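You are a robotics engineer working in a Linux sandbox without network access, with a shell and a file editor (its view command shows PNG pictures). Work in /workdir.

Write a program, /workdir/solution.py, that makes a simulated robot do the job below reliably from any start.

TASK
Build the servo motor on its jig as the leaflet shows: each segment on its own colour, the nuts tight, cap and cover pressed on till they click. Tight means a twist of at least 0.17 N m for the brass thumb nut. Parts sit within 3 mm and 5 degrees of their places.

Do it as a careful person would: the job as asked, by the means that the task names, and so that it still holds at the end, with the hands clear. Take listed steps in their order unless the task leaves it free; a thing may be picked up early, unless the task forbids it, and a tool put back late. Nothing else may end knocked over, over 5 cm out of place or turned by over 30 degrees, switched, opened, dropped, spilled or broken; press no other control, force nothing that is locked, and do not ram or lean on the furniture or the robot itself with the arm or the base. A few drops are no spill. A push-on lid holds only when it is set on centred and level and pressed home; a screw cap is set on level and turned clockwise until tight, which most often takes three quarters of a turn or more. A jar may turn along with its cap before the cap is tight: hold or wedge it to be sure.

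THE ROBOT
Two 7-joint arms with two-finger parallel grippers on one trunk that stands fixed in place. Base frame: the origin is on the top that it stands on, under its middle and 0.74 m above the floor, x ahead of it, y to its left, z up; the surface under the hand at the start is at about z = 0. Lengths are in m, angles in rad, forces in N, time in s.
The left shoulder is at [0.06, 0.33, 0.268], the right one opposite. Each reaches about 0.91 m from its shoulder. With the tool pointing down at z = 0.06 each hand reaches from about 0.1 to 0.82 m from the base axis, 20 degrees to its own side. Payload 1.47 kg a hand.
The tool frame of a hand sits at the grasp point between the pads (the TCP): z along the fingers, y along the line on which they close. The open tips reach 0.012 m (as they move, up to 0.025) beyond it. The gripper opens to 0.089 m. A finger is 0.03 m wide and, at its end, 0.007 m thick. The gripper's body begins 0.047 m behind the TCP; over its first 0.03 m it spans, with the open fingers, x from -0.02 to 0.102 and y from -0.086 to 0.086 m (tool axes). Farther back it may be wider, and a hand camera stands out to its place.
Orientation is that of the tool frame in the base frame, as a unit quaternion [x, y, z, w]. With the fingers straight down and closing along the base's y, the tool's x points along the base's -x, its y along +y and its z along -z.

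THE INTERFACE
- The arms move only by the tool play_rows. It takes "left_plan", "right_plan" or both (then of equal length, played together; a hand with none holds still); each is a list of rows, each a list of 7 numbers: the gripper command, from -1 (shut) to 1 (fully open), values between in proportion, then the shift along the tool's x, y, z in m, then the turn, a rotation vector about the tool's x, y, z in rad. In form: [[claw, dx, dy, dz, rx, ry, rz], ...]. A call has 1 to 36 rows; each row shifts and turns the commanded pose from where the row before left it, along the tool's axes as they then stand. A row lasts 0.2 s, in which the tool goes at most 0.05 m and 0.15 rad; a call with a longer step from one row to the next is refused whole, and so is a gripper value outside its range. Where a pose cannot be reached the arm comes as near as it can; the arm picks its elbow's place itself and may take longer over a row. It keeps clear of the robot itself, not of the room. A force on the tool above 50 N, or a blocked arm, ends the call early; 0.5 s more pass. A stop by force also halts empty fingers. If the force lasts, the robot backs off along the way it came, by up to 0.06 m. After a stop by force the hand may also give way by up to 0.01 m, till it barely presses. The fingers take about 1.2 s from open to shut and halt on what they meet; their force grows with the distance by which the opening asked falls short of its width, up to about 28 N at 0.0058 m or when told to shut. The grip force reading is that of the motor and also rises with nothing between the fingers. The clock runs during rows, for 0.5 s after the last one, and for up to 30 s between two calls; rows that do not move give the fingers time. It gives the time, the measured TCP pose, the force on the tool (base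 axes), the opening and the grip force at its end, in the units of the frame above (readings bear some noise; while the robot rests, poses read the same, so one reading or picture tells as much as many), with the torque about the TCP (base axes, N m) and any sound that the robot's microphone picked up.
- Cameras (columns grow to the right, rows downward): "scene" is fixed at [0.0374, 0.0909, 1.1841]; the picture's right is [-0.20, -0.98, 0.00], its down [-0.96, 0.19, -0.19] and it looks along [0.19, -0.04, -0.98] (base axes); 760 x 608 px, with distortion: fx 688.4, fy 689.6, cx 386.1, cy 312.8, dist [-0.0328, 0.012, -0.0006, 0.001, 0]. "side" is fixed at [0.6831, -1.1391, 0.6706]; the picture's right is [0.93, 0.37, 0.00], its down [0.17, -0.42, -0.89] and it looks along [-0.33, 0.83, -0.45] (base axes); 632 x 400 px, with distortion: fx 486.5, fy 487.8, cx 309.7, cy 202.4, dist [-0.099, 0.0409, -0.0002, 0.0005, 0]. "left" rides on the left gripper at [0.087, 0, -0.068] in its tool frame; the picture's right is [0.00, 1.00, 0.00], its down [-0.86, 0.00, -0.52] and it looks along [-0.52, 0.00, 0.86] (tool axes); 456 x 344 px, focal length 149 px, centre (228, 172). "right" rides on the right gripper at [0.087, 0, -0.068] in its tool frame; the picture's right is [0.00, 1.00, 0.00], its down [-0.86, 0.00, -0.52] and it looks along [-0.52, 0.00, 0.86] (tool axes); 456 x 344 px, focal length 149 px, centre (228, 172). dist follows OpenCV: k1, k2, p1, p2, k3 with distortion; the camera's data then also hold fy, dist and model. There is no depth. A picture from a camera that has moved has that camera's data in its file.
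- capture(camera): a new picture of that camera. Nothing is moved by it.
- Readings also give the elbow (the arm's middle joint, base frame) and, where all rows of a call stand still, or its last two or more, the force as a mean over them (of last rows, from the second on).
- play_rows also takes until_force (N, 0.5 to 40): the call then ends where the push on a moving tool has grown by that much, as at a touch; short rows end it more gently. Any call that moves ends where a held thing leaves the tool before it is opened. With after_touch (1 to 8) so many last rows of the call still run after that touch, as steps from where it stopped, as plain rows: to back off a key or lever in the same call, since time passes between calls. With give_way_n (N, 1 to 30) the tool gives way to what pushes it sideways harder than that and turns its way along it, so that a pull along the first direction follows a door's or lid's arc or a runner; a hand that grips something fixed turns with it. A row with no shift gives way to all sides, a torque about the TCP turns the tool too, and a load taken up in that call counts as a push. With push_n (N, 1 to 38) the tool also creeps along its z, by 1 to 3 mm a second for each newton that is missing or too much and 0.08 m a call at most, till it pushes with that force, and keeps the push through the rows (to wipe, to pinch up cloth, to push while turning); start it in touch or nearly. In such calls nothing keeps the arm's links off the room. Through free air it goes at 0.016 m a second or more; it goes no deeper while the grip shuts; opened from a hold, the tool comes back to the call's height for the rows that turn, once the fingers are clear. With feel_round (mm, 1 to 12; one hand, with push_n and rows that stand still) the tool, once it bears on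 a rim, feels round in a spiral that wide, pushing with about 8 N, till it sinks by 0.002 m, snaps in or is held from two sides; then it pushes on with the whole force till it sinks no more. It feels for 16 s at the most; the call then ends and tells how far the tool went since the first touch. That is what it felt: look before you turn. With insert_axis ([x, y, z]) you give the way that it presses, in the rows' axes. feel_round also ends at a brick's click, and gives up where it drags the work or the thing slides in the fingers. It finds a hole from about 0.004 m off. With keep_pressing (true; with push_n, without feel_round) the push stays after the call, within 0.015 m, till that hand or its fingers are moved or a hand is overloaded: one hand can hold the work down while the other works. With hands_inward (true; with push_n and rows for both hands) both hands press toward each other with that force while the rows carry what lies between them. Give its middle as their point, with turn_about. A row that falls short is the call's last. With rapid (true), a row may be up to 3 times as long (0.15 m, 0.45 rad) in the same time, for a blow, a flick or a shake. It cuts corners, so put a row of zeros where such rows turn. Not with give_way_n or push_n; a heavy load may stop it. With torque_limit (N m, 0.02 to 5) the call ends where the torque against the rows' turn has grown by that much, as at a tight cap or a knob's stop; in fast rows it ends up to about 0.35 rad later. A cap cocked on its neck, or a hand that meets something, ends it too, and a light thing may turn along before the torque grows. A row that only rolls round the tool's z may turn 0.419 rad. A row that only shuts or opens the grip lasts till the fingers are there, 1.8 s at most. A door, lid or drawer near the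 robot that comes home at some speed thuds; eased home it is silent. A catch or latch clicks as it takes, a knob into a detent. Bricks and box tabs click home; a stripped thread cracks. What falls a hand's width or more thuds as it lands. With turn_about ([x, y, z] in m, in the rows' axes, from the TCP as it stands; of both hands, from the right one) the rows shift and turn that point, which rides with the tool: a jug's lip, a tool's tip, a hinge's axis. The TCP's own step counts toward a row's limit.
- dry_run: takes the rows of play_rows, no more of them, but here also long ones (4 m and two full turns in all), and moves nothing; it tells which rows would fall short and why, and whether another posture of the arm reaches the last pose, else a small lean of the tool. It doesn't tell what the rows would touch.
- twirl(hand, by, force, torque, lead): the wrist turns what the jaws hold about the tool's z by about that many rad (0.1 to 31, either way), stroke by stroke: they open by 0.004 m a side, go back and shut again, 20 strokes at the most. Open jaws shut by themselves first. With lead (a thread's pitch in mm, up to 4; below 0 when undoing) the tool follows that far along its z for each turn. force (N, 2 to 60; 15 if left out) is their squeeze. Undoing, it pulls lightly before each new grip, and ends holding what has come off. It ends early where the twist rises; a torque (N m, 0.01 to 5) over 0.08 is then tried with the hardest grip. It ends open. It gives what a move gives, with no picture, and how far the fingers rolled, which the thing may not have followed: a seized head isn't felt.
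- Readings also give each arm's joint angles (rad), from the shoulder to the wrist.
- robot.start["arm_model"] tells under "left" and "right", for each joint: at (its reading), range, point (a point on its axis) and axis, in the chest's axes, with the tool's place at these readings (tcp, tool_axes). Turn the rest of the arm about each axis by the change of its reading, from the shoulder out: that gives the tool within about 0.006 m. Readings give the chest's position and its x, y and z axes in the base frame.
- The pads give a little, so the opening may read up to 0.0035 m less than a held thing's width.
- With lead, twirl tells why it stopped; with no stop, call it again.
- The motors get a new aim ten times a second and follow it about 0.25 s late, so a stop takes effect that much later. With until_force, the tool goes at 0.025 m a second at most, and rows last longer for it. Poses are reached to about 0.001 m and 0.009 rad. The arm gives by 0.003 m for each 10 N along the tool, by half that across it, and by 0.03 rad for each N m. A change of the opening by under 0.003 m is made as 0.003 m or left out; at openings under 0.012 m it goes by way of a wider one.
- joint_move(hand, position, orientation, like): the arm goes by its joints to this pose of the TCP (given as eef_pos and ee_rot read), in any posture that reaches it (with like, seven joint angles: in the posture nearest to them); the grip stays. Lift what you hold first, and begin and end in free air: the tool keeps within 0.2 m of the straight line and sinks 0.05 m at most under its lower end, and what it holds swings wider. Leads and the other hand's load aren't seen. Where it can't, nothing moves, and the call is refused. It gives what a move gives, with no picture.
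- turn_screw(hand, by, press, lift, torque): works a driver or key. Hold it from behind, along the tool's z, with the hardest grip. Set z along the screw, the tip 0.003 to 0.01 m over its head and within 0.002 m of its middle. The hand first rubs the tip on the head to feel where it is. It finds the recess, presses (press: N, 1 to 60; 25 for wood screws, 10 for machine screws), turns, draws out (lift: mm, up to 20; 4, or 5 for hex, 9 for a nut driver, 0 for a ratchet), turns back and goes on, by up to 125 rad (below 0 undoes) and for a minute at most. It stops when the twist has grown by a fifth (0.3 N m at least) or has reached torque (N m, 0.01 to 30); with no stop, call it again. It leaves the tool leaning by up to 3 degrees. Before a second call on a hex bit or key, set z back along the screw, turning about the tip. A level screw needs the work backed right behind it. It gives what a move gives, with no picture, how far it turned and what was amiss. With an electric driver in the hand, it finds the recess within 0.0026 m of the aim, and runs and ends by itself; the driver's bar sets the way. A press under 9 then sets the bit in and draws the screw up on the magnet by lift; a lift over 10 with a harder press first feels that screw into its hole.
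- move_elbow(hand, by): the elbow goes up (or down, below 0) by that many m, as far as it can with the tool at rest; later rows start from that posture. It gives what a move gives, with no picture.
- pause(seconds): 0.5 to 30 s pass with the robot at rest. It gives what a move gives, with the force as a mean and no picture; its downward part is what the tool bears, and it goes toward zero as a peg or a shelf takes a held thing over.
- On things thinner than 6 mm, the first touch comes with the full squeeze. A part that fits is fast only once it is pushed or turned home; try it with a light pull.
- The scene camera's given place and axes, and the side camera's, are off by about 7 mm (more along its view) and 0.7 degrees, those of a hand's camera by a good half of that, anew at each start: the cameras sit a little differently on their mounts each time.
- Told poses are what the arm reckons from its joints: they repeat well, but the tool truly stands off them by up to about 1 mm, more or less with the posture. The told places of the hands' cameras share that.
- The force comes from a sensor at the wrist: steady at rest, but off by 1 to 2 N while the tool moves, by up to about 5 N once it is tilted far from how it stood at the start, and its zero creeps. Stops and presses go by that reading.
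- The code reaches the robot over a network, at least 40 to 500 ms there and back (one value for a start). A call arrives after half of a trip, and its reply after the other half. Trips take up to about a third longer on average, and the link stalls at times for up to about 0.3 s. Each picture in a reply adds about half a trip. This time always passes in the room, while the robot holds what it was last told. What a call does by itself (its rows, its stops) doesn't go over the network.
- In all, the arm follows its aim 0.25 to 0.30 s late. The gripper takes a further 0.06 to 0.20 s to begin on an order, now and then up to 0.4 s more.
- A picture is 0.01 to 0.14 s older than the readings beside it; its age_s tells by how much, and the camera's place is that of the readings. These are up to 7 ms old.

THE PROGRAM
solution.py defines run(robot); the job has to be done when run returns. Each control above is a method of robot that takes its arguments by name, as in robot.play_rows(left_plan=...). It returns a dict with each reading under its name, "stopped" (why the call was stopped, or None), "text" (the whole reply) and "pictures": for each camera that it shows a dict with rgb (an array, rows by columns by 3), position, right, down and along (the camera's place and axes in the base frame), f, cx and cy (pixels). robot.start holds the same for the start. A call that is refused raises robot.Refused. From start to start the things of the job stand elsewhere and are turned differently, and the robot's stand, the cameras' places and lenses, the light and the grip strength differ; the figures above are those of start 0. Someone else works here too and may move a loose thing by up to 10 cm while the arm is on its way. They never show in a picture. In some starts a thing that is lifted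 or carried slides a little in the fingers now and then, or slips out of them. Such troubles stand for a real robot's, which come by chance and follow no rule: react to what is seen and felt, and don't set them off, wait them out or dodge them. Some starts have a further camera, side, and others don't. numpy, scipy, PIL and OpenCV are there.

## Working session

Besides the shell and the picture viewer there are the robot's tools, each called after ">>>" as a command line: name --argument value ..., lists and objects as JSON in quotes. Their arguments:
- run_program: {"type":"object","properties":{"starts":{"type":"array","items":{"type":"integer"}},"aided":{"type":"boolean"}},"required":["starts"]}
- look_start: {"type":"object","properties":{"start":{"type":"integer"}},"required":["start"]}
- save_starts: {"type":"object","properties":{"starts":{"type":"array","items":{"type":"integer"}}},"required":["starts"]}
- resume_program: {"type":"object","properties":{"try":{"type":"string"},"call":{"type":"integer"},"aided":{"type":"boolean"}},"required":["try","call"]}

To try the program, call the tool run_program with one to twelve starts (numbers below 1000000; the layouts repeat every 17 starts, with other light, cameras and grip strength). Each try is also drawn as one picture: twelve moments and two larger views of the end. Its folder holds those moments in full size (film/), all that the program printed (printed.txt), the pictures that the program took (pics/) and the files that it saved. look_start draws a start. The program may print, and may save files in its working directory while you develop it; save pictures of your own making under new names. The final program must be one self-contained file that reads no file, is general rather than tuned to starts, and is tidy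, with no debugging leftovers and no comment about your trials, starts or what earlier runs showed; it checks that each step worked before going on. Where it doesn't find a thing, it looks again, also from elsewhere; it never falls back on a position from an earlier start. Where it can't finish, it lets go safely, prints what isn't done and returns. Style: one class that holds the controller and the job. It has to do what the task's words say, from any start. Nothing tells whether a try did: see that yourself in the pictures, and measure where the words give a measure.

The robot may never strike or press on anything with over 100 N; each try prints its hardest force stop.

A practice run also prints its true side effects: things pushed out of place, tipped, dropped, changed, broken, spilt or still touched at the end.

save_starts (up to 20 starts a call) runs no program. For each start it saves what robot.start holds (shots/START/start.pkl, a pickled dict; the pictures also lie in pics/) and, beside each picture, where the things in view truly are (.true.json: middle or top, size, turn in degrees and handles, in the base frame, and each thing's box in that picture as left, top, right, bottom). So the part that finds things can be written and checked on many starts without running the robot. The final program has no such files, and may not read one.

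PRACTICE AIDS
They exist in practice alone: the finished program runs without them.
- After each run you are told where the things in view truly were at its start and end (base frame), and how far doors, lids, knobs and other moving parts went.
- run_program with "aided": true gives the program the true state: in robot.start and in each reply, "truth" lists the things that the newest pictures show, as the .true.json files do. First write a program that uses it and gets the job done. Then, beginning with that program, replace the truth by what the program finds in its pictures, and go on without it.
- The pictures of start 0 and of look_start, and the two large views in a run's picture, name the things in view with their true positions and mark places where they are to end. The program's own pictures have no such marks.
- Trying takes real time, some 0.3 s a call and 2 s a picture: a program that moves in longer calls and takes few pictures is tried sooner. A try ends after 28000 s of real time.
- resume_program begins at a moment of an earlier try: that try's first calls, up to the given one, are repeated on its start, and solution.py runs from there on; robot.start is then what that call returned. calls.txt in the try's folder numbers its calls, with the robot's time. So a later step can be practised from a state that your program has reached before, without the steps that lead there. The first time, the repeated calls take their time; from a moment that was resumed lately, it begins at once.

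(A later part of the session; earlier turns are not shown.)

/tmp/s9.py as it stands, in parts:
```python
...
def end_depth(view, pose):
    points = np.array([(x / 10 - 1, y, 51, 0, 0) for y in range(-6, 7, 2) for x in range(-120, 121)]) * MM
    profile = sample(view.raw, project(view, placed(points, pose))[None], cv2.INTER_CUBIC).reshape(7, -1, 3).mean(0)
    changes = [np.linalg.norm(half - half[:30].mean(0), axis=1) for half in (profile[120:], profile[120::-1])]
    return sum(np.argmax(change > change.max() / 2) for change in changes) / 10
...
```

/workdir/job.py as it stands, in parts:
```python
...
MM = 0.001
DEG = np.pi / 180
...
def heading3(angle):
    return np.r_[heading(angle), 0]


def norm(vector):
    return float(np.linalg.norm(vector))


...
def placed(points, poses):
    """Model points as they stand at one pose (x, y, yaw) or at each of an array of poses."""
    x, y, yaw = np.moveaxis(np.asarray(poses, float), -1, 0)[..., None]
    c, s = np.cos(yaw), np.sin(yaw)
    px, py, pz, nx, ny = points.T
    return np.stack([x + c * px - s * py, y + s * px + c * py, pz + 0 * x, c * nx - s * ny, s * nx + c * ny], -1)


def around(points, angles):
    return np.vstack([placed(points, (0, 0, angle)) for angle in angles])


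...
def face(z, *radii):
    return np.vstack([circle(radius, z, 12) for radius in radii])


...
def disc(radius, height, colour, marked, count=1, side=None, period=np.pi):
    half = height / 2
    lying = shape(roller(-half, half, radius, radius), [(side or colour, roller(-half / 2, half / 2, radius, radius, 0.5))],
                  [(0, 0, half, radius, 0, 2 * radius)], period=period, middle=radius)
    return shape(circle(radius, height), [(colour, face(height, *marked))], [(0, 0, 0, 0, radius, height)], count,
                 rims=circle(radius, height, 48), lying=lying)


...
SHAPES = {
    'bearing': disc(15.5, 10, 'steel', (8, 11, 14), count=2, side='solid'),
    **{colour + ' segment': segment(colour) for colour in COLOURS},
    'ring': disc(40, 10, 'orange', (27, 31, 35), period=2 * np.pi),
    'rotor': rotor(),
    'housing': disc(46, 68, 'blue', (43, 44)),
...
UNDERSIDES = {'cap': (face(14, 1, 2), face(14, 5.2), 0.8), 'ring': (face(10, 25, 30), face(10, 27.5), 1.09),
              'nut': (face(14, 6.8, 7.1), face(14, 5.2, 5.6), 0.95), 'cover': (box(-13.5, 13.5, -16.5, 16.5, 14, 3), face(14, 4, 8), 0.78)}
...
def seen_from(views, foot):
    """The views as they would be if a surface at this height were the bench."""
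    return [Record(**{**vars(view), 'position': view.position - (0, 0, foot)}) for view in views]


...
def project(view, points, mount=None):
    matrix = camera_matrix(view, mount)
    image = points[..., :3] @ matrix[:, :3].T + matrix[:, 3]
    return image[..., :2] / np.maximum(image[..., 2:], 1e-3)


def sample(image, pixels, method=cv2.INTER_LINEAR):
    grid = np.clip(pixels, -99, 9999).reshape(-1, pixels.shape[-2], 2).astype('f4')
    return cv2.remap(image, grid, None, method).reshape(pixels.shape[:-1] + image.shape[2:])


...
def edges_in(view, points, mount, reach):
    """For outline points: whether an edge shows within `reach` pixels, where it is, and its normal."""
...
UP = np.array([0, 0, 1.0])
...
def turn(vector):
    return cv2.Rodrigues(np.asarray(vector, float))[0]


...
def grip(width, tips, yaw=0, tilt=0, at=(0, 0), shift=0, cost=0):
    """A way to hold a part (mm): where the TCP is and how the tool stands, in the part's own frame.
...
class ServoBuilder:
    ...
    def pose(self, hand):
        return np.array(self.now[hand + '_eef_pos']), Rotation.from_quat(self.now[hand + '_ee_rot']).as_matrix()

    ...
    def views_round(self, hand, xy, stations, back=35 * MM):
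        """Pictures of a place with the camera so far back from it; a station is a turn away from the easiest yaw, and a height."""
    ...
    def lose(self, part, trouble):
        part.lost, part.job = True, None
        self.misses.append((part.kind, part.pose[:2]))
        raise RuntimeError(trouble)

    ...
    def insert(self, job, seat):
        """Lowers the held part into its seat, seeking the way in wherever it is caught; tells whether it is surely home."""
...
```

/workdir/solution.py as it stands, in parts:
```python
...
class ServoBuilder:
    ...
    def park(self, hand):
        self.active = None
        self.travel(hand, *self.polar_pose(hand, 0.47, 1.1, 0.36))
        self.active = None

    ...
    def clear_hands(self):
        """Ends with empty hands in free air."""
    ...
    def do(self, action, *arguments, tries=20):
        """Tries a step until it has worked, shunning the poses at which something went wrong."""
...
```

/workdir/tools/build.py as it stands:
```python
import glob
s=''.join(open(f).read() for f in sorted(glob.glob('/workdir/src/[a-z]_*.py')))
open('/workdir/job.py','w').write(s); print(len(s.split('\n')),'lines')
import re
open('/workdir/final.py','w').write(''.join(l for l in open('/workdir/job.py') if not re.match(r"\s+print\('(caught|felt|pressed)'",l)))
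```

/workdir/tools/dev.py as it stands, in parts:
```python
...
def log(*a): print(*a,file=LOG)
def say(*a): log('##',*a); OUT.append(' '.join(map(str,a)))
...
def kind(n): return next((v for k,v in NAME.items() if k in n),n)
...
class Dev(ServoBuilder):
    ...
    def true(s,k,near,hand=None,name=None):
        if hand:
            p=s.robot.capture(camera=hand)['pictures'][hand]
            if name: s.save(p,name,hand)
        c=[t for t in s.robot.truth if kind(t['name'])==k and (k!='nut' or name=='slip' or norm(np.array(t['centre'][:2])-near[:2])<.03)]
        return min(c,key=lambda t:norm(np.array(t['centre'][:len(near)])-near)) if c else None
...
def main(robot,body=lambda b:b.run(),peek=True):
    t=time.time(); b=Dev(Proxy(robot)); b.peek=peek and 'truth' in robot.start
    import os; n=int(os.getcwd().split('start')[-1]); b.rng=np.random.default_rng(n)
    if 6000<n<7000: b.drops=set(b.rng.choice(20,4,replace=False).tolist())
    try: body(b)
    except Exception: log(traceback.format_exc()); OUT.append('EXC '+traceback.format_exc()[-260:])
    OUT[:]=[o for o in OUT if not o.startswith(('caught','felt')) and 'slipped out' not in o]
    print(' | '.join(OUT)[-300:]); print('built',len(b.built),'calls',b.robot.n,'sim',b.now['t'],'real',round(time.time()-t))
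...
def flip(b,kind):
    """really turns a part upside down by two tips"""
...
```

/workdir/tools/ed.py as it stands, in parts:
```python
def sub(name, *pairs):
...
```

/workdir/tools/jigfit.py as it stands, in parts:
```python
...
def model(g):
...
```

```bash
cd /workdir; cat > /tmp/e1.py <<'E'
import sys; sys.path.insert(0,'/workdir/tools'); from ed import sub
sub('a',"[(0, 0, 25.5, 20, 0, 18)], period=np.pi, rims=ends, middle=9)","[(0, 0, 25.5, 20, 0, 18)], period=2 * np.pi, rims=ends, middle=9)",
"'housing': disc(46, 68, 'blue', (43, 44)),","'housing': disc(46, 68, 'blue', (43, 44), period=2 * np.pi),")
sub('b','''def shows_underside(view, part):
    """Whether a part that has a top and a bottom lies upside down, told by the shading of its face."""
    if part.kind not in UNDERSIDES or part.model is not SHAPES[part.kind]:
        return False
    first, second, ratio''','''def end_depth(view, pose):
    """How far the coloured end of a standing segment reaches outward from its flat side, in mm."""
    points = np.array([(x / 10 - 1, y, 51, 0, 0) for y in range(-6, 7, 2) for x in range(-120, 121)]) * MM
    profile = sample(view.raw, project(view, placed(points, pose))[None], cv2.INTER_CUBIC).reshape(7, -1, 3).mean(0)
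    changes = [np.linalg.norm(half - half[:30].mean(0), axis=1) for half in (profile[120:], profile[120::-1])]
    return sum(np.argmax(change > change.max() / 2) for change in changes) / 10


def wall_shades(view, part, axis, *stretches):
    """The brightness of the housing's wall on the camera's side, over stretches of its axis in mm from its middle."""
    middle = np.r_[part.pose[:2], part.model.top / 2]
    outward = np.cross(np.cross(axis, view.position - middle), axis)
    arc = np.array([turn(axis * angle) @ outward for angle in np.linspace(-0.5, 0.5, 11)]) * 46 * MM / norm(outward)
    return [sample(view.raw, project(view, middle + arc + np.linspace(*stretch, 8)[:, None, None] * MM * axis)).mean() for stretch in stretches]


def lies_reversed(view, part):
    """Whether a part on its side clearly has its foot towards +x: a segment is wider there, and the housing's dark ribs reach nearer to it."""
    if part.kind == 'housing':
        ahead, behind = wall_shades(view, part, heading3(part.pose[2]), (20.5, 26), (-26, -20.5))
        return ahead < 0.9 * behind
    if not part.kind.endswith('segment'):
        return False
    flanks = np.array([(x * MM, side * 17.5 * MM, 9 * MM, 0, side) for x in range(19, 25) for side in (-1, 1)])
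    points = placed(around(flanks, (0, np.pi)), part.pose)
    _, edges, across = edges_in(view, points, view.mount, 3)
    ahead, behind = ((edges - project(view, points)) * across).sum(1).reshape(2, -1).mean(1)
    return ahead > behind + 0.4


def shows_underside(view, part):
    """Whether a standing part is upside down, told by the shading of its face or wall, or by a segment's deeper foot."""
    if part.kind.endswith('segment'):
        return norm(view.position[:2] - part.pose[:2]) < 22 * MM and end_depth(view, part.pose) > 15
    if part.kind == 'housing':
        ribs, between, band = wall_shades(view, part, UP, (8, 18), (20.5, 26), (28.5, 32))
        return band > 1.2 * ribs and between < ribs + 0.3 * (band - ribs)
    if part.kind not in UNDERSIDES:
        return False
    first, second, ratio''')
sub('c','''        holds = [grip(8.5, 36, 0, 55 * DEG, (20, side * 43.3)) for side in (-1, 1)]
''','''        tips, yaw, tilt, x = (36, 0, 55, 20) if part.model is lying else (54, np.pi, -35, -10)
        holds = [grip(8.5, tips, yaw, tilt * DEG, (x, side * 43.3)) for side in (-1, 1)]
''','''        holds = [grip(2 * lying.blocks[0, 3] / MM, middle / MM - 6, yaw, tilt * DEG, (-10 if part.kind.endswith('segment') else -7, 0))
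''','''        x = -10 * (part.model is lying) if part.kind.endswith('segment') else -7
        holds = [grip(2 * lying.blocks[0, 3] / MM, middle / MM - 6, yaw, tilt * DEG, (x, 0))
''')
sub('e','''            part.inverted = part.fallen and shows_underside(views[0], part)
        elif part.job:
            part.seen_by = hand
        else:
            self.lose(part, f'the {part.kind} is no longer where it was seen')
''','''            if part.fallen:
                self.tell_ends(hand, part, views)
        elif part.job:
            part.seen_by = hand
        else:
            self.lose(part, f'the {part.kind} is no longer where it was seen')

    def tell_ends(self, hand, part, views):
        """Finds which end of a fallen part is its top; the standing housing shows that only from the side."""
        standing = part.model is SHAPES[part.kind]
        if standing and part.kind == 'housing':
            views = seen_from(self.views_round(hand, part.pose[:2], ((0, part.foot + 0.11),), 125 * MM), part.foot)
        part.inverted = standing and any(shows_underside(view, part) for view in views)
        if not standing and lies_reversed(views[0], part):
            part.pose = part.pose + (0, 0, np.pi)
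''')
E
cat tools/ed.py; python3 /tmp/e1.py; python3 tools/build.py; cat tools/hook.py; cat tools/res.py
```

```text
def sub(name, *pairs):
    import glob
    path=glob.glob(f'/workdir/src/{name}_*.py')[0]; s=open(path).read()
    for a,b in zip(pairs[::2],pairs[1::2]):
        if isinstance(a,tuple):
            assert s.count(a[0])==1,(path,s.count(a[0]),a[0][:80]); i=s.index(a[0]); j=s.index(a[1],i) if a[1] else len(s); s=s[:i]+b+s[j:]
        else:
            assert s.count(a)==1,(path,s.count(a),a[:80]); s=s.replace(a,b)
    open(path,'w').write(s)
1812 lines
import sys; sys.path.insert(0,'/workdir/tools'); import dev
from dev import *
def body(b):
    b.near=True; b.drops=[7,7,7,9,9,9]; b.do(b.get_bearings); b.do(b.order_segments)
    for c in range(1,11): b.do(b.advance,c,tries=12)
    b.park(b.active)
def run(robot): dev.main(robot,body)
import sys; sys.path.insert(0,'/workdir/tools'); import dev
from dev import *
def body(b):
    import os; n=int(re.search(r'start(\d+)',os.getcwd())[1])
    restore(b,f'065_start{n}',{8999:599,8993:727}[n]); b.drops=[]
    try: b.do(b.advance,10,tries=3)
    finally: b.park(b.active)
def run(robot): dev.main(robot,body)
```

```bash
cd /workdir; cat > tools/flipt.py <<'E'
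import sys; sys.path.insert(0,'/workdir/tools'); import dev, job
from dev import *
def body(b):
    import os; n=int(re.search(r'start(\d+)',os.getcwd())[1])
    b.do(b.get_bearings); b.order=list(range(6))
    for kind in ('housing',('green','red','green','yellow')[n%4]+' segment'):
        old=job.lies_reversed; job.lies_reversed=lambda v,p:False
        try:
            log('## FLIP',kind); j=flip(b,kind); job.lies_reversed=old; log('## UNFLIP',kind)
            way=b.do(cycle,b,j,tries=6); t=b.true(kind,way.part.pose[:2],way.hand,'end'); say('END',kind,t and t['tilt'])
        except b.troubles as e: say('FAIL',kind,e)
        finally: job.lies_reversed=old
    b.clear_hands(); b.park(b.active)
def run(robot): dev.main(robot,body)
E
cp tools/flipt.py solution.py
```

```text
(no output)
```

>>> run_program --starts '[8004,8005,8006,8007,8008,8009]' --aided true

```text
start 8004: the program ran to its end; ended at 473 s after 293 calls; force stops 0; side effects: none; picture: runs/074_start8004/film.png
truly, at the start (base frame, m): motor bearing middle [0.343, 0.197, 0.005], turned -10.0 degrees; motor bearing middle [0.131, 0.117, 0.005], turned 112.0 degrees; yellow stator segment middle [0.352, 0.036, 0.026], turned -113.0 degrees; green stator segment middle [0.21, 0.027, 0.026], turned 85.0 degrees; red stator segment middle [0.286, 0.148, 0.026], turned 143.0 degrees; yellow stator segment middle [0.337, 0.418, 0.026], turned -22.0 degrees; green stator segment middle [0.291, 0.06, 0.026], turned -157.0 degrees; red stator segment middle [0.094, 0.017, 0.026], turned -14.0 degrees; orange bus ring middle [0.488, 0.237, 0.005], turned -95.0 degrees; blue stator housing middle [0.102, -0.121, 0.034], turned 17.0 degrees; servo rotor middle [0.385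, -0.033, 0.07], turned -18.0 degrees; front shield middle [0.567, -0.397, 0.014], turned 43.0 degrees; brown lip seal middle [0.357, -0.355, 0.005], turned 61.0 degrees; black shaft spacer middle [0.211, -0.3, 0.005], turned 130.0 degrees; toothed pulley middle [0.23, -0.393, 0.011], turned 8.0 degrees; brass thumb nut middle [0.142, -0.233, 0.007], turned 89.0 degrees
truly, at the end (base frame, m): motor bearing middle [0.343, 0.197, 0.005], turned -10.0 degrees; motor bearing middle [0.131, 0.117, 0.005], turned 112.0 degrees; yellow stator segment middle [0.352, 0.036, 0.026], turned -113.0 degrees; green stator segment middle [0.371, -0.565, 0.026], turned 45.0 degrees; red stator segment middle [0.286, 0.148, 0.026], turned 143.0 degrees; yellow stator segment middle [0.337, 0.418, 0.026], turned -22.0 degrees; green stator segment middle [0.291, 0.06, 0.026], turned -157.0 degrees; red stator segment middle [0.094, 0.017, 0.026], turned -14.0 degrees; orange bus ring middle [0.488, 0.237, 0.005], turned -95.0 degrees; blue stator housing middle [0.167, -0.68, 0.034], turned -148.0 degrees; servo rotor middle [0.385, -0.033, 0.07], turned -18.0 degrees; front shield middle [0.567, -0.397, 0.014], turned 43.0 degrees; brown lip seal middle [0.357, -0.355, 0.005], turned 61.0 degrees; black shaft spacer middle [0.211, -0.3, 0.005], turned 130.0 degrees; toothed pulley middle [0.23, -0.393, 0.011], turned 8.0 degrees; brass thumb nut middle [0.142, -0.233, 0.007], turned 89.0 degrees
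ousing] | [put down housing] | the housing is no longer where it was seen | END housing 0 | [put down green segment] | [put down green segment] | [put down green segment] | [put down green segment] | [put down green segment] | [put down green segment] | [put down green segment] | END green segment 0
built 0 calls 293 sim 473.1 real 414

start 8005: the program ran to its end; ended at 457 s after 283 calls; force stops 0; side effects: none; picture: runs/074_start8005/film.png
truly, at the start (base frame, m): motor bearing middle [0.259, 0.122, 0.005], turned -167.0 degrees; motor bearing middle [0.295, 0.198, 0.005], turned 71.0 degrees; yellow stator segment middle [0.415, 0.018, 0.026], turned 165.0 degrees; green stator segment middle [0.448, 0.19, 0.026], turned 91.0 degrees; red stator segment middle [0.43, 0.329, 0.026], turned 62.0 degrees; yellow stator segment middle [0.242, 0.403, 0.026], turned 79.0 degrees; green stator segment middle [0.381, 0.406, 0.026], turned -144.0 degrees; red stator segment middle [0.37, 0.271, 0.026], turned -104.0 degrees; orange bus ring middle [0.57, 0.267, 0.005], turned 140.0 degrees; blue stator housing middle [0.375, -0.366, 0.034], turned 30.0 degrees; servo rotor middle [0.239, -0.033, 0.07], turned 1.0 degrees; front shield middle [0.388, -0.528, 0.014], turned 46.0 degrees; brown lip seal middle [0.455, -0.113, 0.005], turned -157.0 degrees; black shaft spacer middle [0.57, -0.36, 0.005], turned 13.0 degrees; toothed pulley middle [0.26, -0.473, 0.011], turned -14.0 degrees; brass thumb nut middle [0.163, -0.437, 0.007], turned -155.0 degrees
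truly, at the end (base frame, m): motor bearing middle [0.259, 0.122, 0.005], turned -167.0 degrees; motor bearing middle [0.295, 0.198, 0.005], turned 71.0 degrees; yellow stator segment middle [0.415, 0.018, 0.026], turned 165.0 degrees; green stator segment middle [0.448, 0.19, 0.026], turned 91.0 degrees; red stator segment middle [0.43, 0.329, 0.026], turned 62.0 degrees; yellow stator segment middle [0.242, 0.403, 0.026], turned 79.0 degrees; green stator segment middle [0.381, 0.406, 0.026], turned -144.0 degrees; red stator segment middle [0.351, 0.278, 0.026], turned 91.0 degrees; orange bus ring middle [0.57, 0.267, 0.005], turned 140.0 degrees; blue stator housing middle [0.411, -0.35, 0.034], turned 24.0 degrees; servo rotor middle [0.239, -0.033, 0.07], turned 1.0 degrees; front shield middle [0.388, -0.528, 0.014], turned 46.0 degrees; brown lip seal middle [0.455, -0.113, 0.005], turned -157.0 degrees; black shaft spacer middle [0.57, -0.36, 0.005], turned 13.0 degrees; toothed pulley middle [0.26, -0.473, 0.011], turned -14.0 degrees; brass thumb nut middle [0.163, -0.437, 0.007], turned -155.0 degrees
[put down housing] | the housing is no longer where it was seen | END housing 0 | [put down red segment] | [put down red segment] | [put down red segment] | [put down red segment] | [put down red segment] | [put down red segment] | END red segment 0
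built 0 calls 283 sim 456.8 real 382

start 8006: the program ran to its end; ended at 517 s after 322 calls; force stops 0; side effects: none; picture: runs/074_start8006/film.png
truly, at the start (base frame, m): motor bearing middle [0.583, 0.27, 0.005], turned -107.0 degrees; motor bearing middle [0.222, 0.08, 0.005], turned -29.0 degrees; yellow stator segment middle [0.172, 0.345, 0.026], turned 131.0 degrees; green stator segment middle [0.297, -0.226, 0.026], turned -57.0 degrees; red stator segment middle [0.386, 0.201, 0.026], turned -26.0 degrees; yellow stator segment middle [0.577, 0.14, 0.026], turned 153.0 degrees; green stator segment middle [0.444, 0.176, 0.026], turned -47.0 degrees; red stator segment middle [0.336, 0.035, 0.026], turned 87.0 degrees; orange bus ring middle [0.374, 0.356, 0.005], turned 176.0 degrees; blue stator housing middle [0.416, -0.362, 0.034], turned -85.0 degrees; servo rotor middle [0.188, -0.306, 0.07], turned -35.0 degrees; front shield middle [0.321, -0.642, 0.014], turned 165.0 degrees; brown lip seal middle [0.242, -0.439, 0.005], turned 160.0 degrees; black shaft spacer middle [0.288, -0.435, 0.005], turned -179.0 degrees; toothed pulley middle [0.504, -0.472, 0.011], turned 62.0 degrees; brass thumb nut middle [0.508, -0.404, 0.007], turned -32.0 degrees
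truly, at the end (base frame, m): motor bearing middle [0.583, 0.27, 0.005], turned -107.0 degrees; motor bearing middle [0.222, 0.08, 0.005], turned -29.0 degrees; yellow stator segment middle [0.172, 0.345, 0.026], turned 131.0 degrees; green stator segment middle [0.297, -0.226, 0.026], turned -57.0 degrees; red stator segment middle [0.386, 0.201, 0.026], turned -26.0 degrees; yellow stator segment middle [0.577, 0.14, 0.026], turned 153.0 degrees; green stator segment middle [0.523, 0.385, 0.026], turned 98.0 degrees; red stator segment middle [0.335, 0.034, 0.026], turned 85.0 degrees; orange bus ring middle [0.374, 0.356, 0.005], turned 176.0 degrees; blue stator housing middle [0.47, -0.319, 0.034], turned -112.0 degrees; servo rotor middle [0.188, -0.306, 0.07], turned -35.0 degrees; front shield middle [0.321, -0.642, 0.014], turned 165.0 degrees; brown lip seal middle [0.242, -0.439, 0.005], turned 160.0 degrees; black shaft spacer middle [0.288, -0.435, 0.005], turned -179.0 degrees; toothed pulley middle [0.504, -0.472, 0.011], turned 62.0 degrees; brass thumb nut middle [0.508, -0.404, 0.007], turned -32.0 degrees
green segment] | [put down green segment] | the green segment is no longer where it was seen | [put down green segment] | SLIP green segment after 5s foot 25 d_jig 504 | -> [ 2.4 10.4  9. ] tilt 90 | [put down green segment] | [put down green segment] | [put down green segment] | END green segment 0
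built 0 calls 322 sim 517.2 real 426

start 8007: the program ran to its end; ended at 481 s after 278 calls; force stops 0; side effects: none; picture: runs/074_start8007/film.png
truly, at the start (base frame, m): motor bearing middle [0.169, 0.106, 0.005], turned 122.0 degrees; motor bearing middle [0.465, 0.078, 0.005], turned -80.0 degrees; yellow stator segment middle [0.329, 0.353, 0.026], turned 98.0 degrees; green stator segment middle [0.44, -0.007, 0.026], turned -22.0 degrees; red stator segment middle [0.354, 0.257, 0.026], turned 170.0 degrees; yellow stator segment middle [0.247, 0.526, 0.026], turned -173.0 degrees; green stator segment middle [0.209, 0.354, 0.026], turned 116.0 degrees; red stator segment middle [0.291, 0.172, 0.026], turned -33.0 degrees; orange bus ring middle [0.452, 0.333, 0.005], turned 64.0 degrees; blue stator housing middle [0.151, -0.071, 0.034], turned -170.0 degrees; servo rotor middle [0.079, -0.17, 0.07], turned -94.0 degrees; front shield middle [0.426, -0.364, 0.014], turned 91.0 degrees; brown lip seal middle [0.292, -0.245, 0.005], turned -33.0 degrees; black shaft spacer middle [0.548, -0.343, 0.005], turned 97.0 degrees; toothed pulley middle [0.143, -0.433, 0.011], turned 170.0 degrees; brass thumb nut middle [0.248, -0.102, 0.007], turned -54.0 degrees
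truly, at the end (base frame, m): motor bearing middle [0.169, 0.106, 0.005], turned 122.0 degrees; motor bearing middle [0.467, 0.073, 0.005], turned -82.0 degrees; yellow stator segment middle [0.352, 0.511, 0.026], turned 134.0 degrees; green stator segment middle [0.44, -0.007, 0.026], turned -22.0 degrees; red stator segment middle [0.354, 0.257, 0.026], turned 170.0 degrees; yellow stator segment middle [0.247, 0.526, 0.026], turned -173.0 degrees; green stator segment middle [0.209, 0.354, 0.026], turned 116.0 degrees; red stator segment middle [0.291, 0.172, 0.026], turned -33.0 degrees; orange bus ring middle [0.452, 0.333, 0.005], turned 64.0 degrees; blue stator housing middle [0.427, 0.13, 0.034], turned -140.0 degrees; servo rotor middle [0.079, -0.17, 0.07], turned -94.0 degrees; front shield middle [0.426, -0.364, 0.014], turned 91.0 degrees; brown lip seal middle [0.292, -0.245, 0.005], turned -33.0 degrees; black shaft spacer middle [0.548, -0.343, 0.005], turned 97.0 degrees; toothed pulley middle [0.143, -0.433, 0.011], turned 170.0 degrees; brass thumb nut middle [0.248, -0.102, 0.007], turned -54.0 degrees
[put down housing] | [put down housing] | the housing is no longer where it was seen | END housing 0 | [put down yellow segment] | [put down yellow segment] | [put down yellow segment] | [put down yellow segment] | [put down yellow segment] | [put down yellow segment] | END yellow segment 0
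built 0 calls 278 sim 480.8 real 397

start 8008: the program ran to its end; ended at 426 s after 221 calls; force stops 0; side effects: none; picture: runs/074_start8008/film.png
truly, at the start (base frame, m): motor bearing middle [0.415, 0.511, 0.005], turned 90.0 degrees; motor bearing middle [0.149, 0.433, 0.005], turned 52.0 degrees; yellow stator segment middle [0.256, 0.605, 0.026], turned -27.0 degrees; green stator segment middle [0.319, 0.46, 0.026], turned -93.0 degrees; red stator segment middle [0.386, 0.264, 0.026], turned -166.0 degrees; yellow stator segment middle [0.258, 0.251, 0.026], turned 132.0 degrees; green stator segment middle [0.341, 0.56, 0.026], turned 105.0 degrees; red stator segment middle [0.308, 0.315, 0.026], turned -146.0 degrees; orange bus ring middle [0.583, 0.515, 0.005], turned -129.0 degrees; blue stator housing middle [0.121, -0.12, 0.034], turned -114.0 degrees; servo rotor middle [0.274, -0.052, 0.07], turned -87.0 degrees; front shield middle [0.571, -0.186, 0.014], turned -148.0 degrees; brown lip seal middle [0.247, -0.371, 0.005], turned 78.0 degrees; black shaft spacer middle [0.241, 0.089, 0.005], turned 29.0 degrees; toothed pulley middle [0.365, -0.288, 0.011], turned -151.0 degrees; brass thumb nut middle [0.433, 0.058, 0.007], turned 83.0 degrees
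truly, at the end (base frame, m): motor bearing middle [0.415, 0.511, 0.005], turned 90.0 degrees; motor bearing middle [0.149, 0.433, 0.005], turned 52.0 degrees; yellow stator segment middle [0.256, 0.605, 0.026], turned -27.0 degrees; green stator segment middle [0.319, 0.46, 0.026], turned -93.0 degrees; red stator segment middle [0.386, 0.264, 0.026], turned -166.0 degrees; yellow stator segment middle [0.258, 0.251, 0.026], turned 132.0 degrees; green stator segment middle [0.162, 0.719, 0.026], turned 0.0 degrees; red stator segment middle [0.308, 0.315, 0.026], turned -146.0 degrees; orange bus ring middle [0.583, 0.515, 0.005], turned -129.0 degrees; blue stator housing middle [0.121, -0.12, 0.034], turned -114.0 degrees; servo rotor middle [0.274, -0.052, 0.07], turned -87.0 degrees; front shield middle [0.571, -0.186, 0.014], turned -148.0 degrees; brown lip seal middle [0.247, -0.371, 0.005], turned 78.0 degrees; black shaft spacer middle [0.241, 0.089, 0.005], turned 29.0 degrees; toothed pulley middle [0.365, -0.288, 0.011], turned -151.0 degrees; brass thumb nut middle [0.433, 0.058, 0.007], turned 83.0 degrees
END housing 0 | [put down green segment] | [put down green segment] | [put down green segment] | [put down green segment] | [put down green segment] | [put down green segment] | [put down green segment] | END green segment 0
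built 0 calls 221 sim 426.2 real 352

start 8009: the program ran to its end; ended at 481 s after 276 calls; force stops 0; side effects: none; picture: runs/074_start8009/film.png
truly, at the start (base frame, m): motor bearing middle [0.484, 0.38, 0.005], turned -80.0 degrees; motor bearing middle [0.327, 0.025, 0.005], turned 163.0 degrees; yellow stator segment middle [0.315, 0.113, 0.026], turned -75.0 degrees; green stator segment middle [0.434, 0.155, 0.026], turned 58.0 degrees; red stator segment middle [0.456, 0.043, 0.026], turned -122.0 degrees; yellow stator segment middle [0.385, 0.006, 0.026], turned 121.0 degrees; green stator segment middle [0.402, 0.329, 0.026], turned -2.0 degrees; red stator segment middle [0.157, 0.081, 0.026], turned 82.0 degrees; orange bus ring middle [0.615, 0.305, 0.005], turned 141.0 degrees; blue stator housing middle [0.397, -0.437, 0.034], turned 170.0 degrees; servo rotor middle [0.295, -0.313, 0.07], turned -175.0 degrees; front shield middle [0.436, -0.573, 0.014], turned 89.0 degrees; brown lip seal middle [0.305, -0.5, 0.005], turned -7.0 degrees; black shaft spacer middle [0.229, -0.229, 0.005], turned 91.0 degrees; toothed pulley middle [0.221, -0.381, 0.011], turned -20.0 degrees; brass thumb nut middle [0.154, -0.161, 0.007], turned 178.0 degrees
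truly, at the end (base frame, m): motor bearing middle [0.484, 0.38, 0.005], turned -80.0 degrees; motor bearing middle [0.327, 0.025, 0.005], turned 163.0 degrees; yellow stator segment middle [0.315, 0.113, 0.026], turned -75.0 degrees; green stator segment middle [0.434, 0.155, 0.026], turned 58.0 degrees; red stator segment middle [0.456, 0.043, 0.026], turned -122.0 degrees; yellow stator segment middle [0.385, 0.006, 0.026], turned 121.0 degrees; green stator segment middle [0.402, 0.329, 0.026], turned -2.0 degrees; red stator segment middle [0.224, -0.65, 0.026], turned -180.0 degrees; orange bus ring middle [0.615, 0.305, 0.005], turned 141.0 degrees; blue stator housing middle [0.391, -0.37, 0.034], turned 152.0 degrees; servo rotor middle [0.295, -0.313, 0.07], turned -175.0 degrees; front shield middle [0.436, -0.573, 0.014], turned 89.0 degrees; brown lip seal middle [0.305, -0.5, 0.005], turned -7.0 degrees; black shaft spacer middle [0.229, -0.229, 0.005], turned 91.0 degrees; toothed pulley middle [0.221, -0.381, 0.011], turned -20.0 degrees; brass thumb nut middle [0.154, -0.161, 0.007], turned 178.0 degrees
oot 25 d_jig 321 | -> [ 37.7 -19.8  34. ] tilt 0 | [put down housing] | the housing is no longer where it was seen | END housing 0 | [put down red segment] | [put down red segment] | [put down red segment] | [put down red segment] | [put down red segment] | [put down red segment] | END red segment 0
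built 0 calls 276 sim 481.0 real 401
```

```bash
cd /workdir; for d in runs/074_start*; do echo "== $d"; grep -E '^## (FLIP|UNFLIP|fallen|tip|SLIP|END|FAIL|the |no |->)' $d/log.txt | sed -E 's/array//; s/ +/ /g; s/\[[-0-9., ]+\]$//' | cut -c1-150; done | head -170
```

```text
== runs/074_start8004
## FLIP housing
## fallen housing call 83 inverted [ 100.9 -120.9 0. ] foot 0 true (([ 102., -121., 34.]), 0, 17.0)
## fallen housing call 105 inverted [ 181.3 -586.1 0. ] foot 0 true (([ 180., -586., 34.]), 0, -162.0)
## tip housing right 0.3 
## fallen housing call 126 lying [ 181.3 -586.1 210. ] foot 0 LOST true (([ 167., -680., 34.]), 0, -148.0)
## the housing is no longer where it was seen
## fallen housing call 144 upright [ 169.2 -680.4 0. ] foot 0 true (([ 167., -680., 34.]), 0, -148.0)
## UNFLIP housing
## END housing 0
## FLIP green segment
## fallen green segment call 151 inverted [208.9 28.6 85.8] foot 0 true (([210., 27., 26.]), 0, 85.0)
## fallen green segment call 170 inverted [ 371.2 -564.8 45.5] foot 0 true (([ 370., -565., 26.]), 0, 45.0)
## tip green segment right 0.4 
## fallen green segment call 191 lying [ 371.8 -565.6 44.7] foot 0 true (([ 370., -565., 9.]), 90, 45.0)
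## tip green segment right 0.4 
## UNFLIP green segment
## fallen green segment call 212 inverted [ 372. -566.4 224.3] foot 0 true (([ 371., -566., 26.]), 180, -136.0)
## fallen green segment call 230 inverted [ 413.8 -500. 224.8] foot 0 true (([ 413., -501., 26.]), 180, -135.0)
## tip green segment right 0.6 
## fallen green segment call 250 lying [ 415.4 -500.4 223.7] foot 0 true (([ 413., -501., 9.]), 90, 45.0)
## fallen green segment call 268 lying [ 371.9 -564.2 224.6] foot 0 true (([ 370., -564., 9.]), 90, 45.0)
## tip green segment right 0.4 
## fallen green segment call 290 upright [ 372.7 -564.8 44.7] foot 0 true (([ 371., -565., 26.]), 0, 45.0)
## END green segment 0
== runs/074_start8005
## FLIP housing
## fallen housing call 85 inverted [ 374.9 -366.2 0. ] foot 0 true (([ 375., -366., 34.]), 0, 30.0)
## tip housing right 0.4 
## fallen housing call 106 lying [ 374.9 -366.2 75. ] foot 0 LOST true (([ 411., -350., 34.]), 0, 24.0)
## the housing is no longer where it was seen
## fallen housing call 125 upright [ 411.4 -349.7 0. ] foot 0 true (([ 411., -350., 34.]), 0, 24.0)
## UNFLIP housing
## END housing 0
## FLIP red segment
## fallen red segment call 130 inverted [369.3 271.1 255.4] foot 0 true (([370., 271., 26.]), 0, -104.0)
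## fallen red segment call 136 inverted [371.2 271. 256.1] foot 0 true (([370., 271., 26.]), 0, -104.0)
## fallen red segment call 154 inverted [350.7 275.1 270.1] foot 0 true (([350., 275., 26.]), 0, -90.0)
## tip red segment left 0.5 
## fallen red segment call 176 lying [350. 276.2 269.8] foot 0 true (([350., 276., 9.]), 90, -90.0)
## tip red segment left 1.0 
## UNFLIP red segment
## fallen red segment call 203 inverted [349.5 278.6 89.6] foot 0 true (([350., 277., 26.]), 180, 90.0)
## fallen red segment call 225 inverted [351.4 277. 269.8] foot 0 true (([350., 277., 26.]), 180, -90.0)
## tip red segment left 0.6 
## fallen red segment call 247 lying [351.5 277.9 270.6] foot 0 true (([352., 277., 9.]), 90, 89.0)
## tip red segment left 1.2 
## fallen red segment call 274 upright [351.4 279.2 91. ] foot 0 true (([351., 278., 26.]), 0, 91.0)
## fallen red segment call 280 upright [352.5 278.9 90.7] foot 0 true (([351., 278., 26.]), 0, 91.0)
## END red segment 0
== runs/074_start8006
## FLIP housing
## fallen housing call 85 inverted [ 415.7 -361.7 0. ] foot 0 true (([ 416., -362., 34.]), 0, -85.0)
## tip housing right 0.4 
## fallen housing call 106 lying [ 415.7 -361.7 90. ] foot 0 LOST true (([ 470., -319., 34.]), 0, -112.0)
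## the housing is no longer where it was seen
## fallen housing call 125 upright [ 469.9 -320. 0. ] foot 0 true (([ 470., -319., 34.]), 0, -112.0)
## UNFLIP housing
## END housing 0
## FLIP green segment
## fallen green segment call 130 inverted [444.4 175.3 313. ] foot 0 true (([444., 176., 26.]), 0, -47.0)
## fallen green segment call 152 inverted [455.6 130.5 45.4] foot 0 true (([455., 129., 26.]), 0, 45.0)
## tip green segment left 0.7 
## fallen green segment call 173 lying [457.1 133.1 41.1] foot 0 true (([456., 132., 9.]), 90, 42.0)
## tip green segment left 2.1 
## UNFLIP green segment
## fallen green segment call 195 upright [457.1 133.1 41.1] foot 0 LOST true (([423., 103., 9.]), 90, 123.0)
## the green segment is no longer where it was seen
## fallen green segment call 210 lying [423.9 104.3 212.1] foot 0 true (([423., 103., 9.]), 90, 123.0)
## fallen green segment call 228 lying [519.9 382.2 269.5] foot 0 true (([520., 381., 9.]), 90, 180.0)
## tip green segment left 0.3 
## SLIP green segment after 5s foot 25 d_jig 504
## -> [ 2.4 10.4 9. ] tilt 90
## the green segment slipped out of the fingers
## fallen green segment call 255 lying [521.9 384.4 270.9] foot 0 true (([522., 383., 9.]), 90, -1.0)
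## tip green segment left 0.3 
## fallen green segment call 276 inverted [522.8 384.2 277.5] foot 0 true (([522., 384., 26.]), 180, -82.0)
## tip green segment left 0.6 
## fallen green segment call 298 lying [522.5 386.2 278.1] foot 0 true (([524., 385., 9.]), 90, 97.0)
## tip green segment left 1.8 
## fallen green segment call 319 upright [523.7 386.9 98.1] foot 0 true (([523., 385., 26.]), 0, 98.0)
## END green segment 0
== runs/074_start8007
## FLIP housing
## fallen housing call 84 inverted [150.2 -69.5 0. ] foot 0 true (([151., -71., 34.]), 0, -170.0)
## fallen housing call 104 inverted [415.1 171.9 0. ] foot 0 true (([416., 172., 34.]), 0, -110.0)
## tip housing left 0.4 
## fallen housing call 127 lying [415.1 171.9 255. ] foot 0 LOST true (([427., 130., 34.]), 0, -140.0)
## the housing is no longer where it was seen
## fallen housing call 149 upright [426.1 130.9 0. ] foot 0 true (([427., 130., 34.]), 0, -140.0)
## UNFLIP housing
## END housing 0
## FLIP yellow segment
## fallen yellow segment call 153 inverted [328.4 354.3 98.4] foot 0 true (([329., 353., 26.]), 0, 98.0)
## fallen yellow segment call 171 inverted [330.4 422.8 91. ] foot 0 true (([331., 423., 26.]), 0, 90.0)
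## tip yellow segment left 0.7 
## fallen yellow segment call 192 lying [330.3 421.5 92.1] foot 0 true (([332., 422., 9.]), 90, 91.0)
## tip yellow segment left 0.6 
## UNFLIP yellow segment
## fallen yellow segment call 215 inverted [331.2 419.6 271.4] foot 0 true (([332., 420., 26.]), 180, -88.0)
## fallen yellow segment call 233 inverted [351.9 506.7 314.8] foot 0 true (([352., 508., 26.]), 180, -45.0)
## tip yellow segment left 0.5 
## fallen yellow segment call 254 lying [351.6 508.7 314.3] foot 0 true (([352., 508., 9.]), 90, 135.0)
## tip yellow segment left 0.5 
## fallen yellow segment call 275 upright [351. 511.2 134.8] foot 0 true (([352., 511., 26.]), 0, 134.0)
## END yellow segment 0
== runs/074_start8008
## FLIP housing
## fallen housing call 73 upright [ 120.1 -120.1 0. ] foot 0 true (([ 121., -120., 34.]), 0, -114.0)
## UNFLIP housing
## END housing 0
## FLIP green segment
## fallen green segment call 79 inverted [342.1 559.8 104.4] foot 0 true (([341., 560., 26.]), 0, 105.0)
## fallen green segment call 97 inverted [120.4 654.8 179.7] foot 0 true (([120., 654., 26.]), 0, 180.0)
## tip green segment left 12.3 
## fallen green segment call 117 lying [119.7 656.7 177.8] foot 0 true (([119., 655., 9.]), 90, 179.0)
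## fallen green segment call 135 lying [161.7 715.3 180.8] foot 0 true (([162., 716., 9.]), 90, 180.0)
## tip green segment left 10.4 
## UNFLIP green segment
## fallen green segment call 157 inverted [162.8 716.8 1. ] foot 0 true (([161., 716., 26.]), 180, 1.0)
## tip green segment left 11.2 
## fallen green segment call 178 lying [163.6 715.8 360.9] foot 0 true (([163., 717., 9.]), 90, -179.0)
## fallen green segment call 196 lying [162.4 719. 180. ] foot 0 true (([162., 717., 9.]), 90, 0.0)
## tip green segment left 6.1 
## fallen green segment call 218 upright [162.5 719.7 0. ] foot 0 true (([162., 719., 26.]), 0, 0.0)
## END green segment 0
== runs/074_start8009
## FLIP housing
## fallen housing call 82 inverted [ 396.7 -437.3 0. ] foot 0 true (([ 397., -437., 34.]), 0, 170.0)
## tip housing right 0.3 
## SLIP housing after 5s foot 25 d_jig 321
## -> [ 37.7 -19.8 34. ] tilt 0
## the housing slipped out of the fingers
## fallen housing call 111 inverted [ 393.9 -441.5 0. ] foot 0 true (([ 394., -441., 34.]), 0, 167.0)
## tip housing right 0.4 
## fallen housing call 132 lying [ 393.9 -441.5 75. ] foot 0 LOST true (([ 391., -370., 34.]), 0, 152.0)
## the housing is no longer where it was seen
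## fallen housing call 150 upright [ 391.2 -370.1 0. ] foot 0 true (([ 391., -370., 34.]), 0, 152.0)
## UNFLIP housing
## END housing 0
## FLIP red segment
## fallen red segment call 155 inverted [157. 81.3 82. ] foot 0 true (([157., 81., 26.]), 0, 82.0)
## fallen red segment call 174 inverted [ 182.8 -585.7 0.4] foot 0 true (([ 183., -585., 26.]), 0, 0.0)
## tip red segment right 1.7 
## fallen red segment call 194 lying [ 183. -584.7 1.2] foot 0 true (([ 183., -585., 9.]), 90, 0.0)
## tip red segment right 4.6 
## UNFLIP red segment
## fallen red segment call 215 inverted [ 181.6 -585. 181.3] foot 0 true (([ 183., -585., 26.]), 180, -179.0)
## fallen red segment call 233 inverted [ 224.8 -647.9 -0.3] foot 0 true (([ 224., -648., 26.]), 180, 0.0)
## tip red segment right 1.1 
## fallen red segment call 252 lying [ 224.4 -649.8 0.4] foot 0 true (([ 225., -648., 9.]), 90, 180.0)
## tip red segment right 1.0 
## fallen red segment call 273 upright [ 224.6 -650.3 180.6] foot 0 true (([ 224., -650., 26.]), 0, -180.0)
## END red segment 0
```

```bash
cd /workdir; sed -n '/FLIP housing/,/LOST/p' runs/074_start8005/log.txt | cut -c1-170 | head -36; sed -n '/FLIP housing/,/LOST/p' runs/074_start8009/log.txt | cut -c1-170 | sed -n '14,28p'; ls runs/074_start8005/film
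```

```text
## FLIP housing
77 t=118 play_ l [ 314.8 -145.1  359.7] y=-117 w=88.8 F=[0.0, 0.2, 0.1]   [123] 
78 t=120 joint l [565.  335.8 362.3] y=-117 w=88.8 F=[0.0, -0.1, 0.0]  [0.0, 0.1, -0.0, 1.5, 0.0, 1.5, 1.1] [125] 
79 t=122 joint l [273.7 748.5 360. ] y=-117 w=88.8 F=[0.2, 0.2, 0.0]  [-0.5, -0.0, -0.5, 1.7, -0.0, 1.5, 0.0] [126] 
80 t=126 joint r [ 356.2 -440.5  360. ] y=-105 w=88.8 F=[-0.5, -0.9, 0.4]  [-0.3, -0.5, -0.0, 2.2, -0.0, 1.5, -1.7] [128] 
81 t=128 play_ r [ 356.6 -440.6  123.1] y=-105 w=88.8 F=[-0.5, -0.7, 0.1]   [131] 
82 capture right
83 t=131 joint r [ 413.6 -370.4  123.5] y=173 w=88.8 F=[-0.1, -0.7, 0.2]  [-0.1, -0.2, 0.0, 2.6, 0.0, 0.8, -0.0] [133] 
84 t=132 play_ r [ 413.1 -370.4  110.2] y=173 w=88.8 F=[-0.3, -0.8, 0.3]   [133] 
85 capture right
## fallen housing call 85 inverted [ 374.9 -366.2    0. ] foot 0  true (array([ 375., -366.,   34.]), 0, 30.0)
## take housing right cost 0.4 gripcost 3.1 seat [ 374.9 -366.2   75. ]
86 t=134 play_ r [ 413.1 -370.5  110.3] y=173 w=17.9 F=[-0.3, -0.9, 0.3]   [136] 
87 t=136 play_ r [ 413.2 -370.7  143.2] y=173 w=17.9 F=[-0.5, -0.6, 0.3]   [137] 
88 t=137 joint r [ 422.1 -360.1  143.3] y=-105 w=17.9 F=[-0.9, -0.9, 0.6]  [0.2, -0.0, 0.0, 2.4, -0.6, 1.2, -0.8] [138] 
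89 t=138 play_ r [ 421.7 -359.4  118.1] y=-105 w=17.9 F=[-1.0, -0.7, 0.5]   [139] 
90 t=141 play_ r [ 421.8 -359.3   94.7] y=-105 w=17.9 F=[-0.9, -0.8, 0.6] {'until_force': 6}  [140] 
91 t=144 play_ r [ 417.5 -373.7   73.8] y=-105 w=17.9 F=[-0.8, -0.7, 0.5] {'until_force': 6}  [142] 
92 t=145 play_ r [ 417.6 -373.5   74.7] y=-105 w=8.8 F=[-0.3, -0.6, 0.5]   [143] 
## tip housing right 0.4 [0.155, 0.119, 0.014, 2.433, -0.677, 0.993, -0.646]
93 t=146 play_ r [ 418.2 -373.8   80.9] y=-105 w=8.8 F=[-0.6, -0.7, -1.6]   [144] 
94 t=147 play_ r [ 417.9 -373.   100.3] y=-105 w=8.8 F=[-0.8, -0.8, -1.5]   [145] 
95 t=151 play_ r [ 406.6 -416.3   75.3] y=-105 w=8.8 F=[-0.9, -0.5, -2.6]   [149] 
   joints [-0.12, 0.325, -0.611, 2.365, 1.018, 1.365, -2.754]
96 t=152 play_ r [ 407.  -416.2   64.2] y=-105 w=8.8 F=[-0.9, -0.3, -2.0]   [151] 
97 t=153 play_ r [ 406.9 -416.1   64.3] y=-105 w=8.8 F=[-1.0, -0.3, -2.0]   [152] 
98 t=154 play_ r [ 406.9 -416.1   64.3] y=-105 w=8.8 F=[-1.0, -0.3, -2.0]   [153] 
99 t=155 play_ r [ 406.5 -416.9   55.9] y=-105 w=8.8 F=[-1.3, -0.9, -2.0] {'until_force': 6}  [154] 
100 t=156 play_ r [ 406.7 -416.5   53.4] y=-105 w=8.8 F=[-1.4, -1.1, -0.9] {'until_force': 3}  [156] row 5: TOUCH
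101 t=158 play_ r [ 406.5 -416.5   53.3] y=-105 w=14.4 F=[-1.4, -0.9, -0.4]   [157] 
102 t=158 play_ r [ 406.5 -416.7   60.7] y=-105 w=14.4 F=[-1.2, -0.6, -0.2]   [158] 
103 t=160 play_ r [ 406.  -416.   141.9] y=-105 w=14.4 F=[-0.8, -0.6, 0.1]   [159] 
104 t=162 play_ r [ 406.1 -416.3  157.1] y=-105 w=14.4 F=[-1.1, -0.3, -0.1]   [161] 
105 t=166 joint r [ 304.6 -347.7  157. ] y=165 w=14.4 F=[-0.6, -0.8, 0.3]  [-0.1, -0.8, 0.0, 2.9, 0.0, 1.0, 0.2] [164] 
106 capture right
## fallen housing call 106 lying [ 374.9 -366.2   75. ] foot 0 LOST true (array([ 411., -350.,   34.]), 0, 24.0)
84 t=146 play_ r [ 434.3 -448.8  143.1] y=162 w=18.5 F=[-0.2, 0.0, 0.1]   [140] 
85 t=148 joint r [ 359.3 -407.7  142.4] y=-105 w=18.5 F=[0.2, -0.2, 0.1]  [-0.0, -0.3, 0.1, 2.6, -0.6, 1.1, -0.8] [141] 
86 t=150 play_ r [ 360.1 -407.5  118. ] y=-105 w=18.5 F=[0.2, -0.2, 0.5]   [142] 
87 t=152 play_ r [ 360.1 -407.5   94.8] y=-105 w=18.5 F=[0.6, -0.1, 0.2] {'until_force': 6}  [143] 
88 t=155 play_ r [ 356.6 -421.7   74.2] y=-105 w=18.5 F=[0.4, -0.2, 0.0] {'until_force': 6}  [145] 
89 t=157 play_ r [ 356.7 -421.3   74.4] y=-105 w=9.2 F=[0.2, 0.5, 1.2]   [146] 
## tip housing right 0.3 [-0.065, -0.068, 0.103, 2.669, -0.757, 0.906, -0.682]
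90 t=158 play_ r [ 356.  -421.9   80.9] y=-105 w=9.2 F=[0.4, -0.4, -1.9]   [147] 
91 t=160 play_ r [ 356.4 -421.1   99.5] y=-105 w=0.0 F=[0.3, -0.3, -0.2]   [149] row 3: the held thing left the tool
92 t=162 pause r [ 356.3 -421.2   99.3] y=-105 w=0.0 F=[0.2, -0.2, -0.3]   [150] 
## SLIP housing after 5s foot 25 d_jig 321
93 capture right
## -> [ 37.7 -19.8  34. ] tilt 0
## the housing slipped out of the fingers
94 t=165 play_ r [ 356.3 -421.8  300.2] y=-105 w=0.0 F=[0.3, 0.0, 0.3]   [153] 
00_0s.png
01_27s.png
02_51s.png
03_69s.png
04_94s.png
05_126s.png
06_162s.png
07_202s.png
08_253s.png
09_297s.png
10_377s.png
11_457s.png
```

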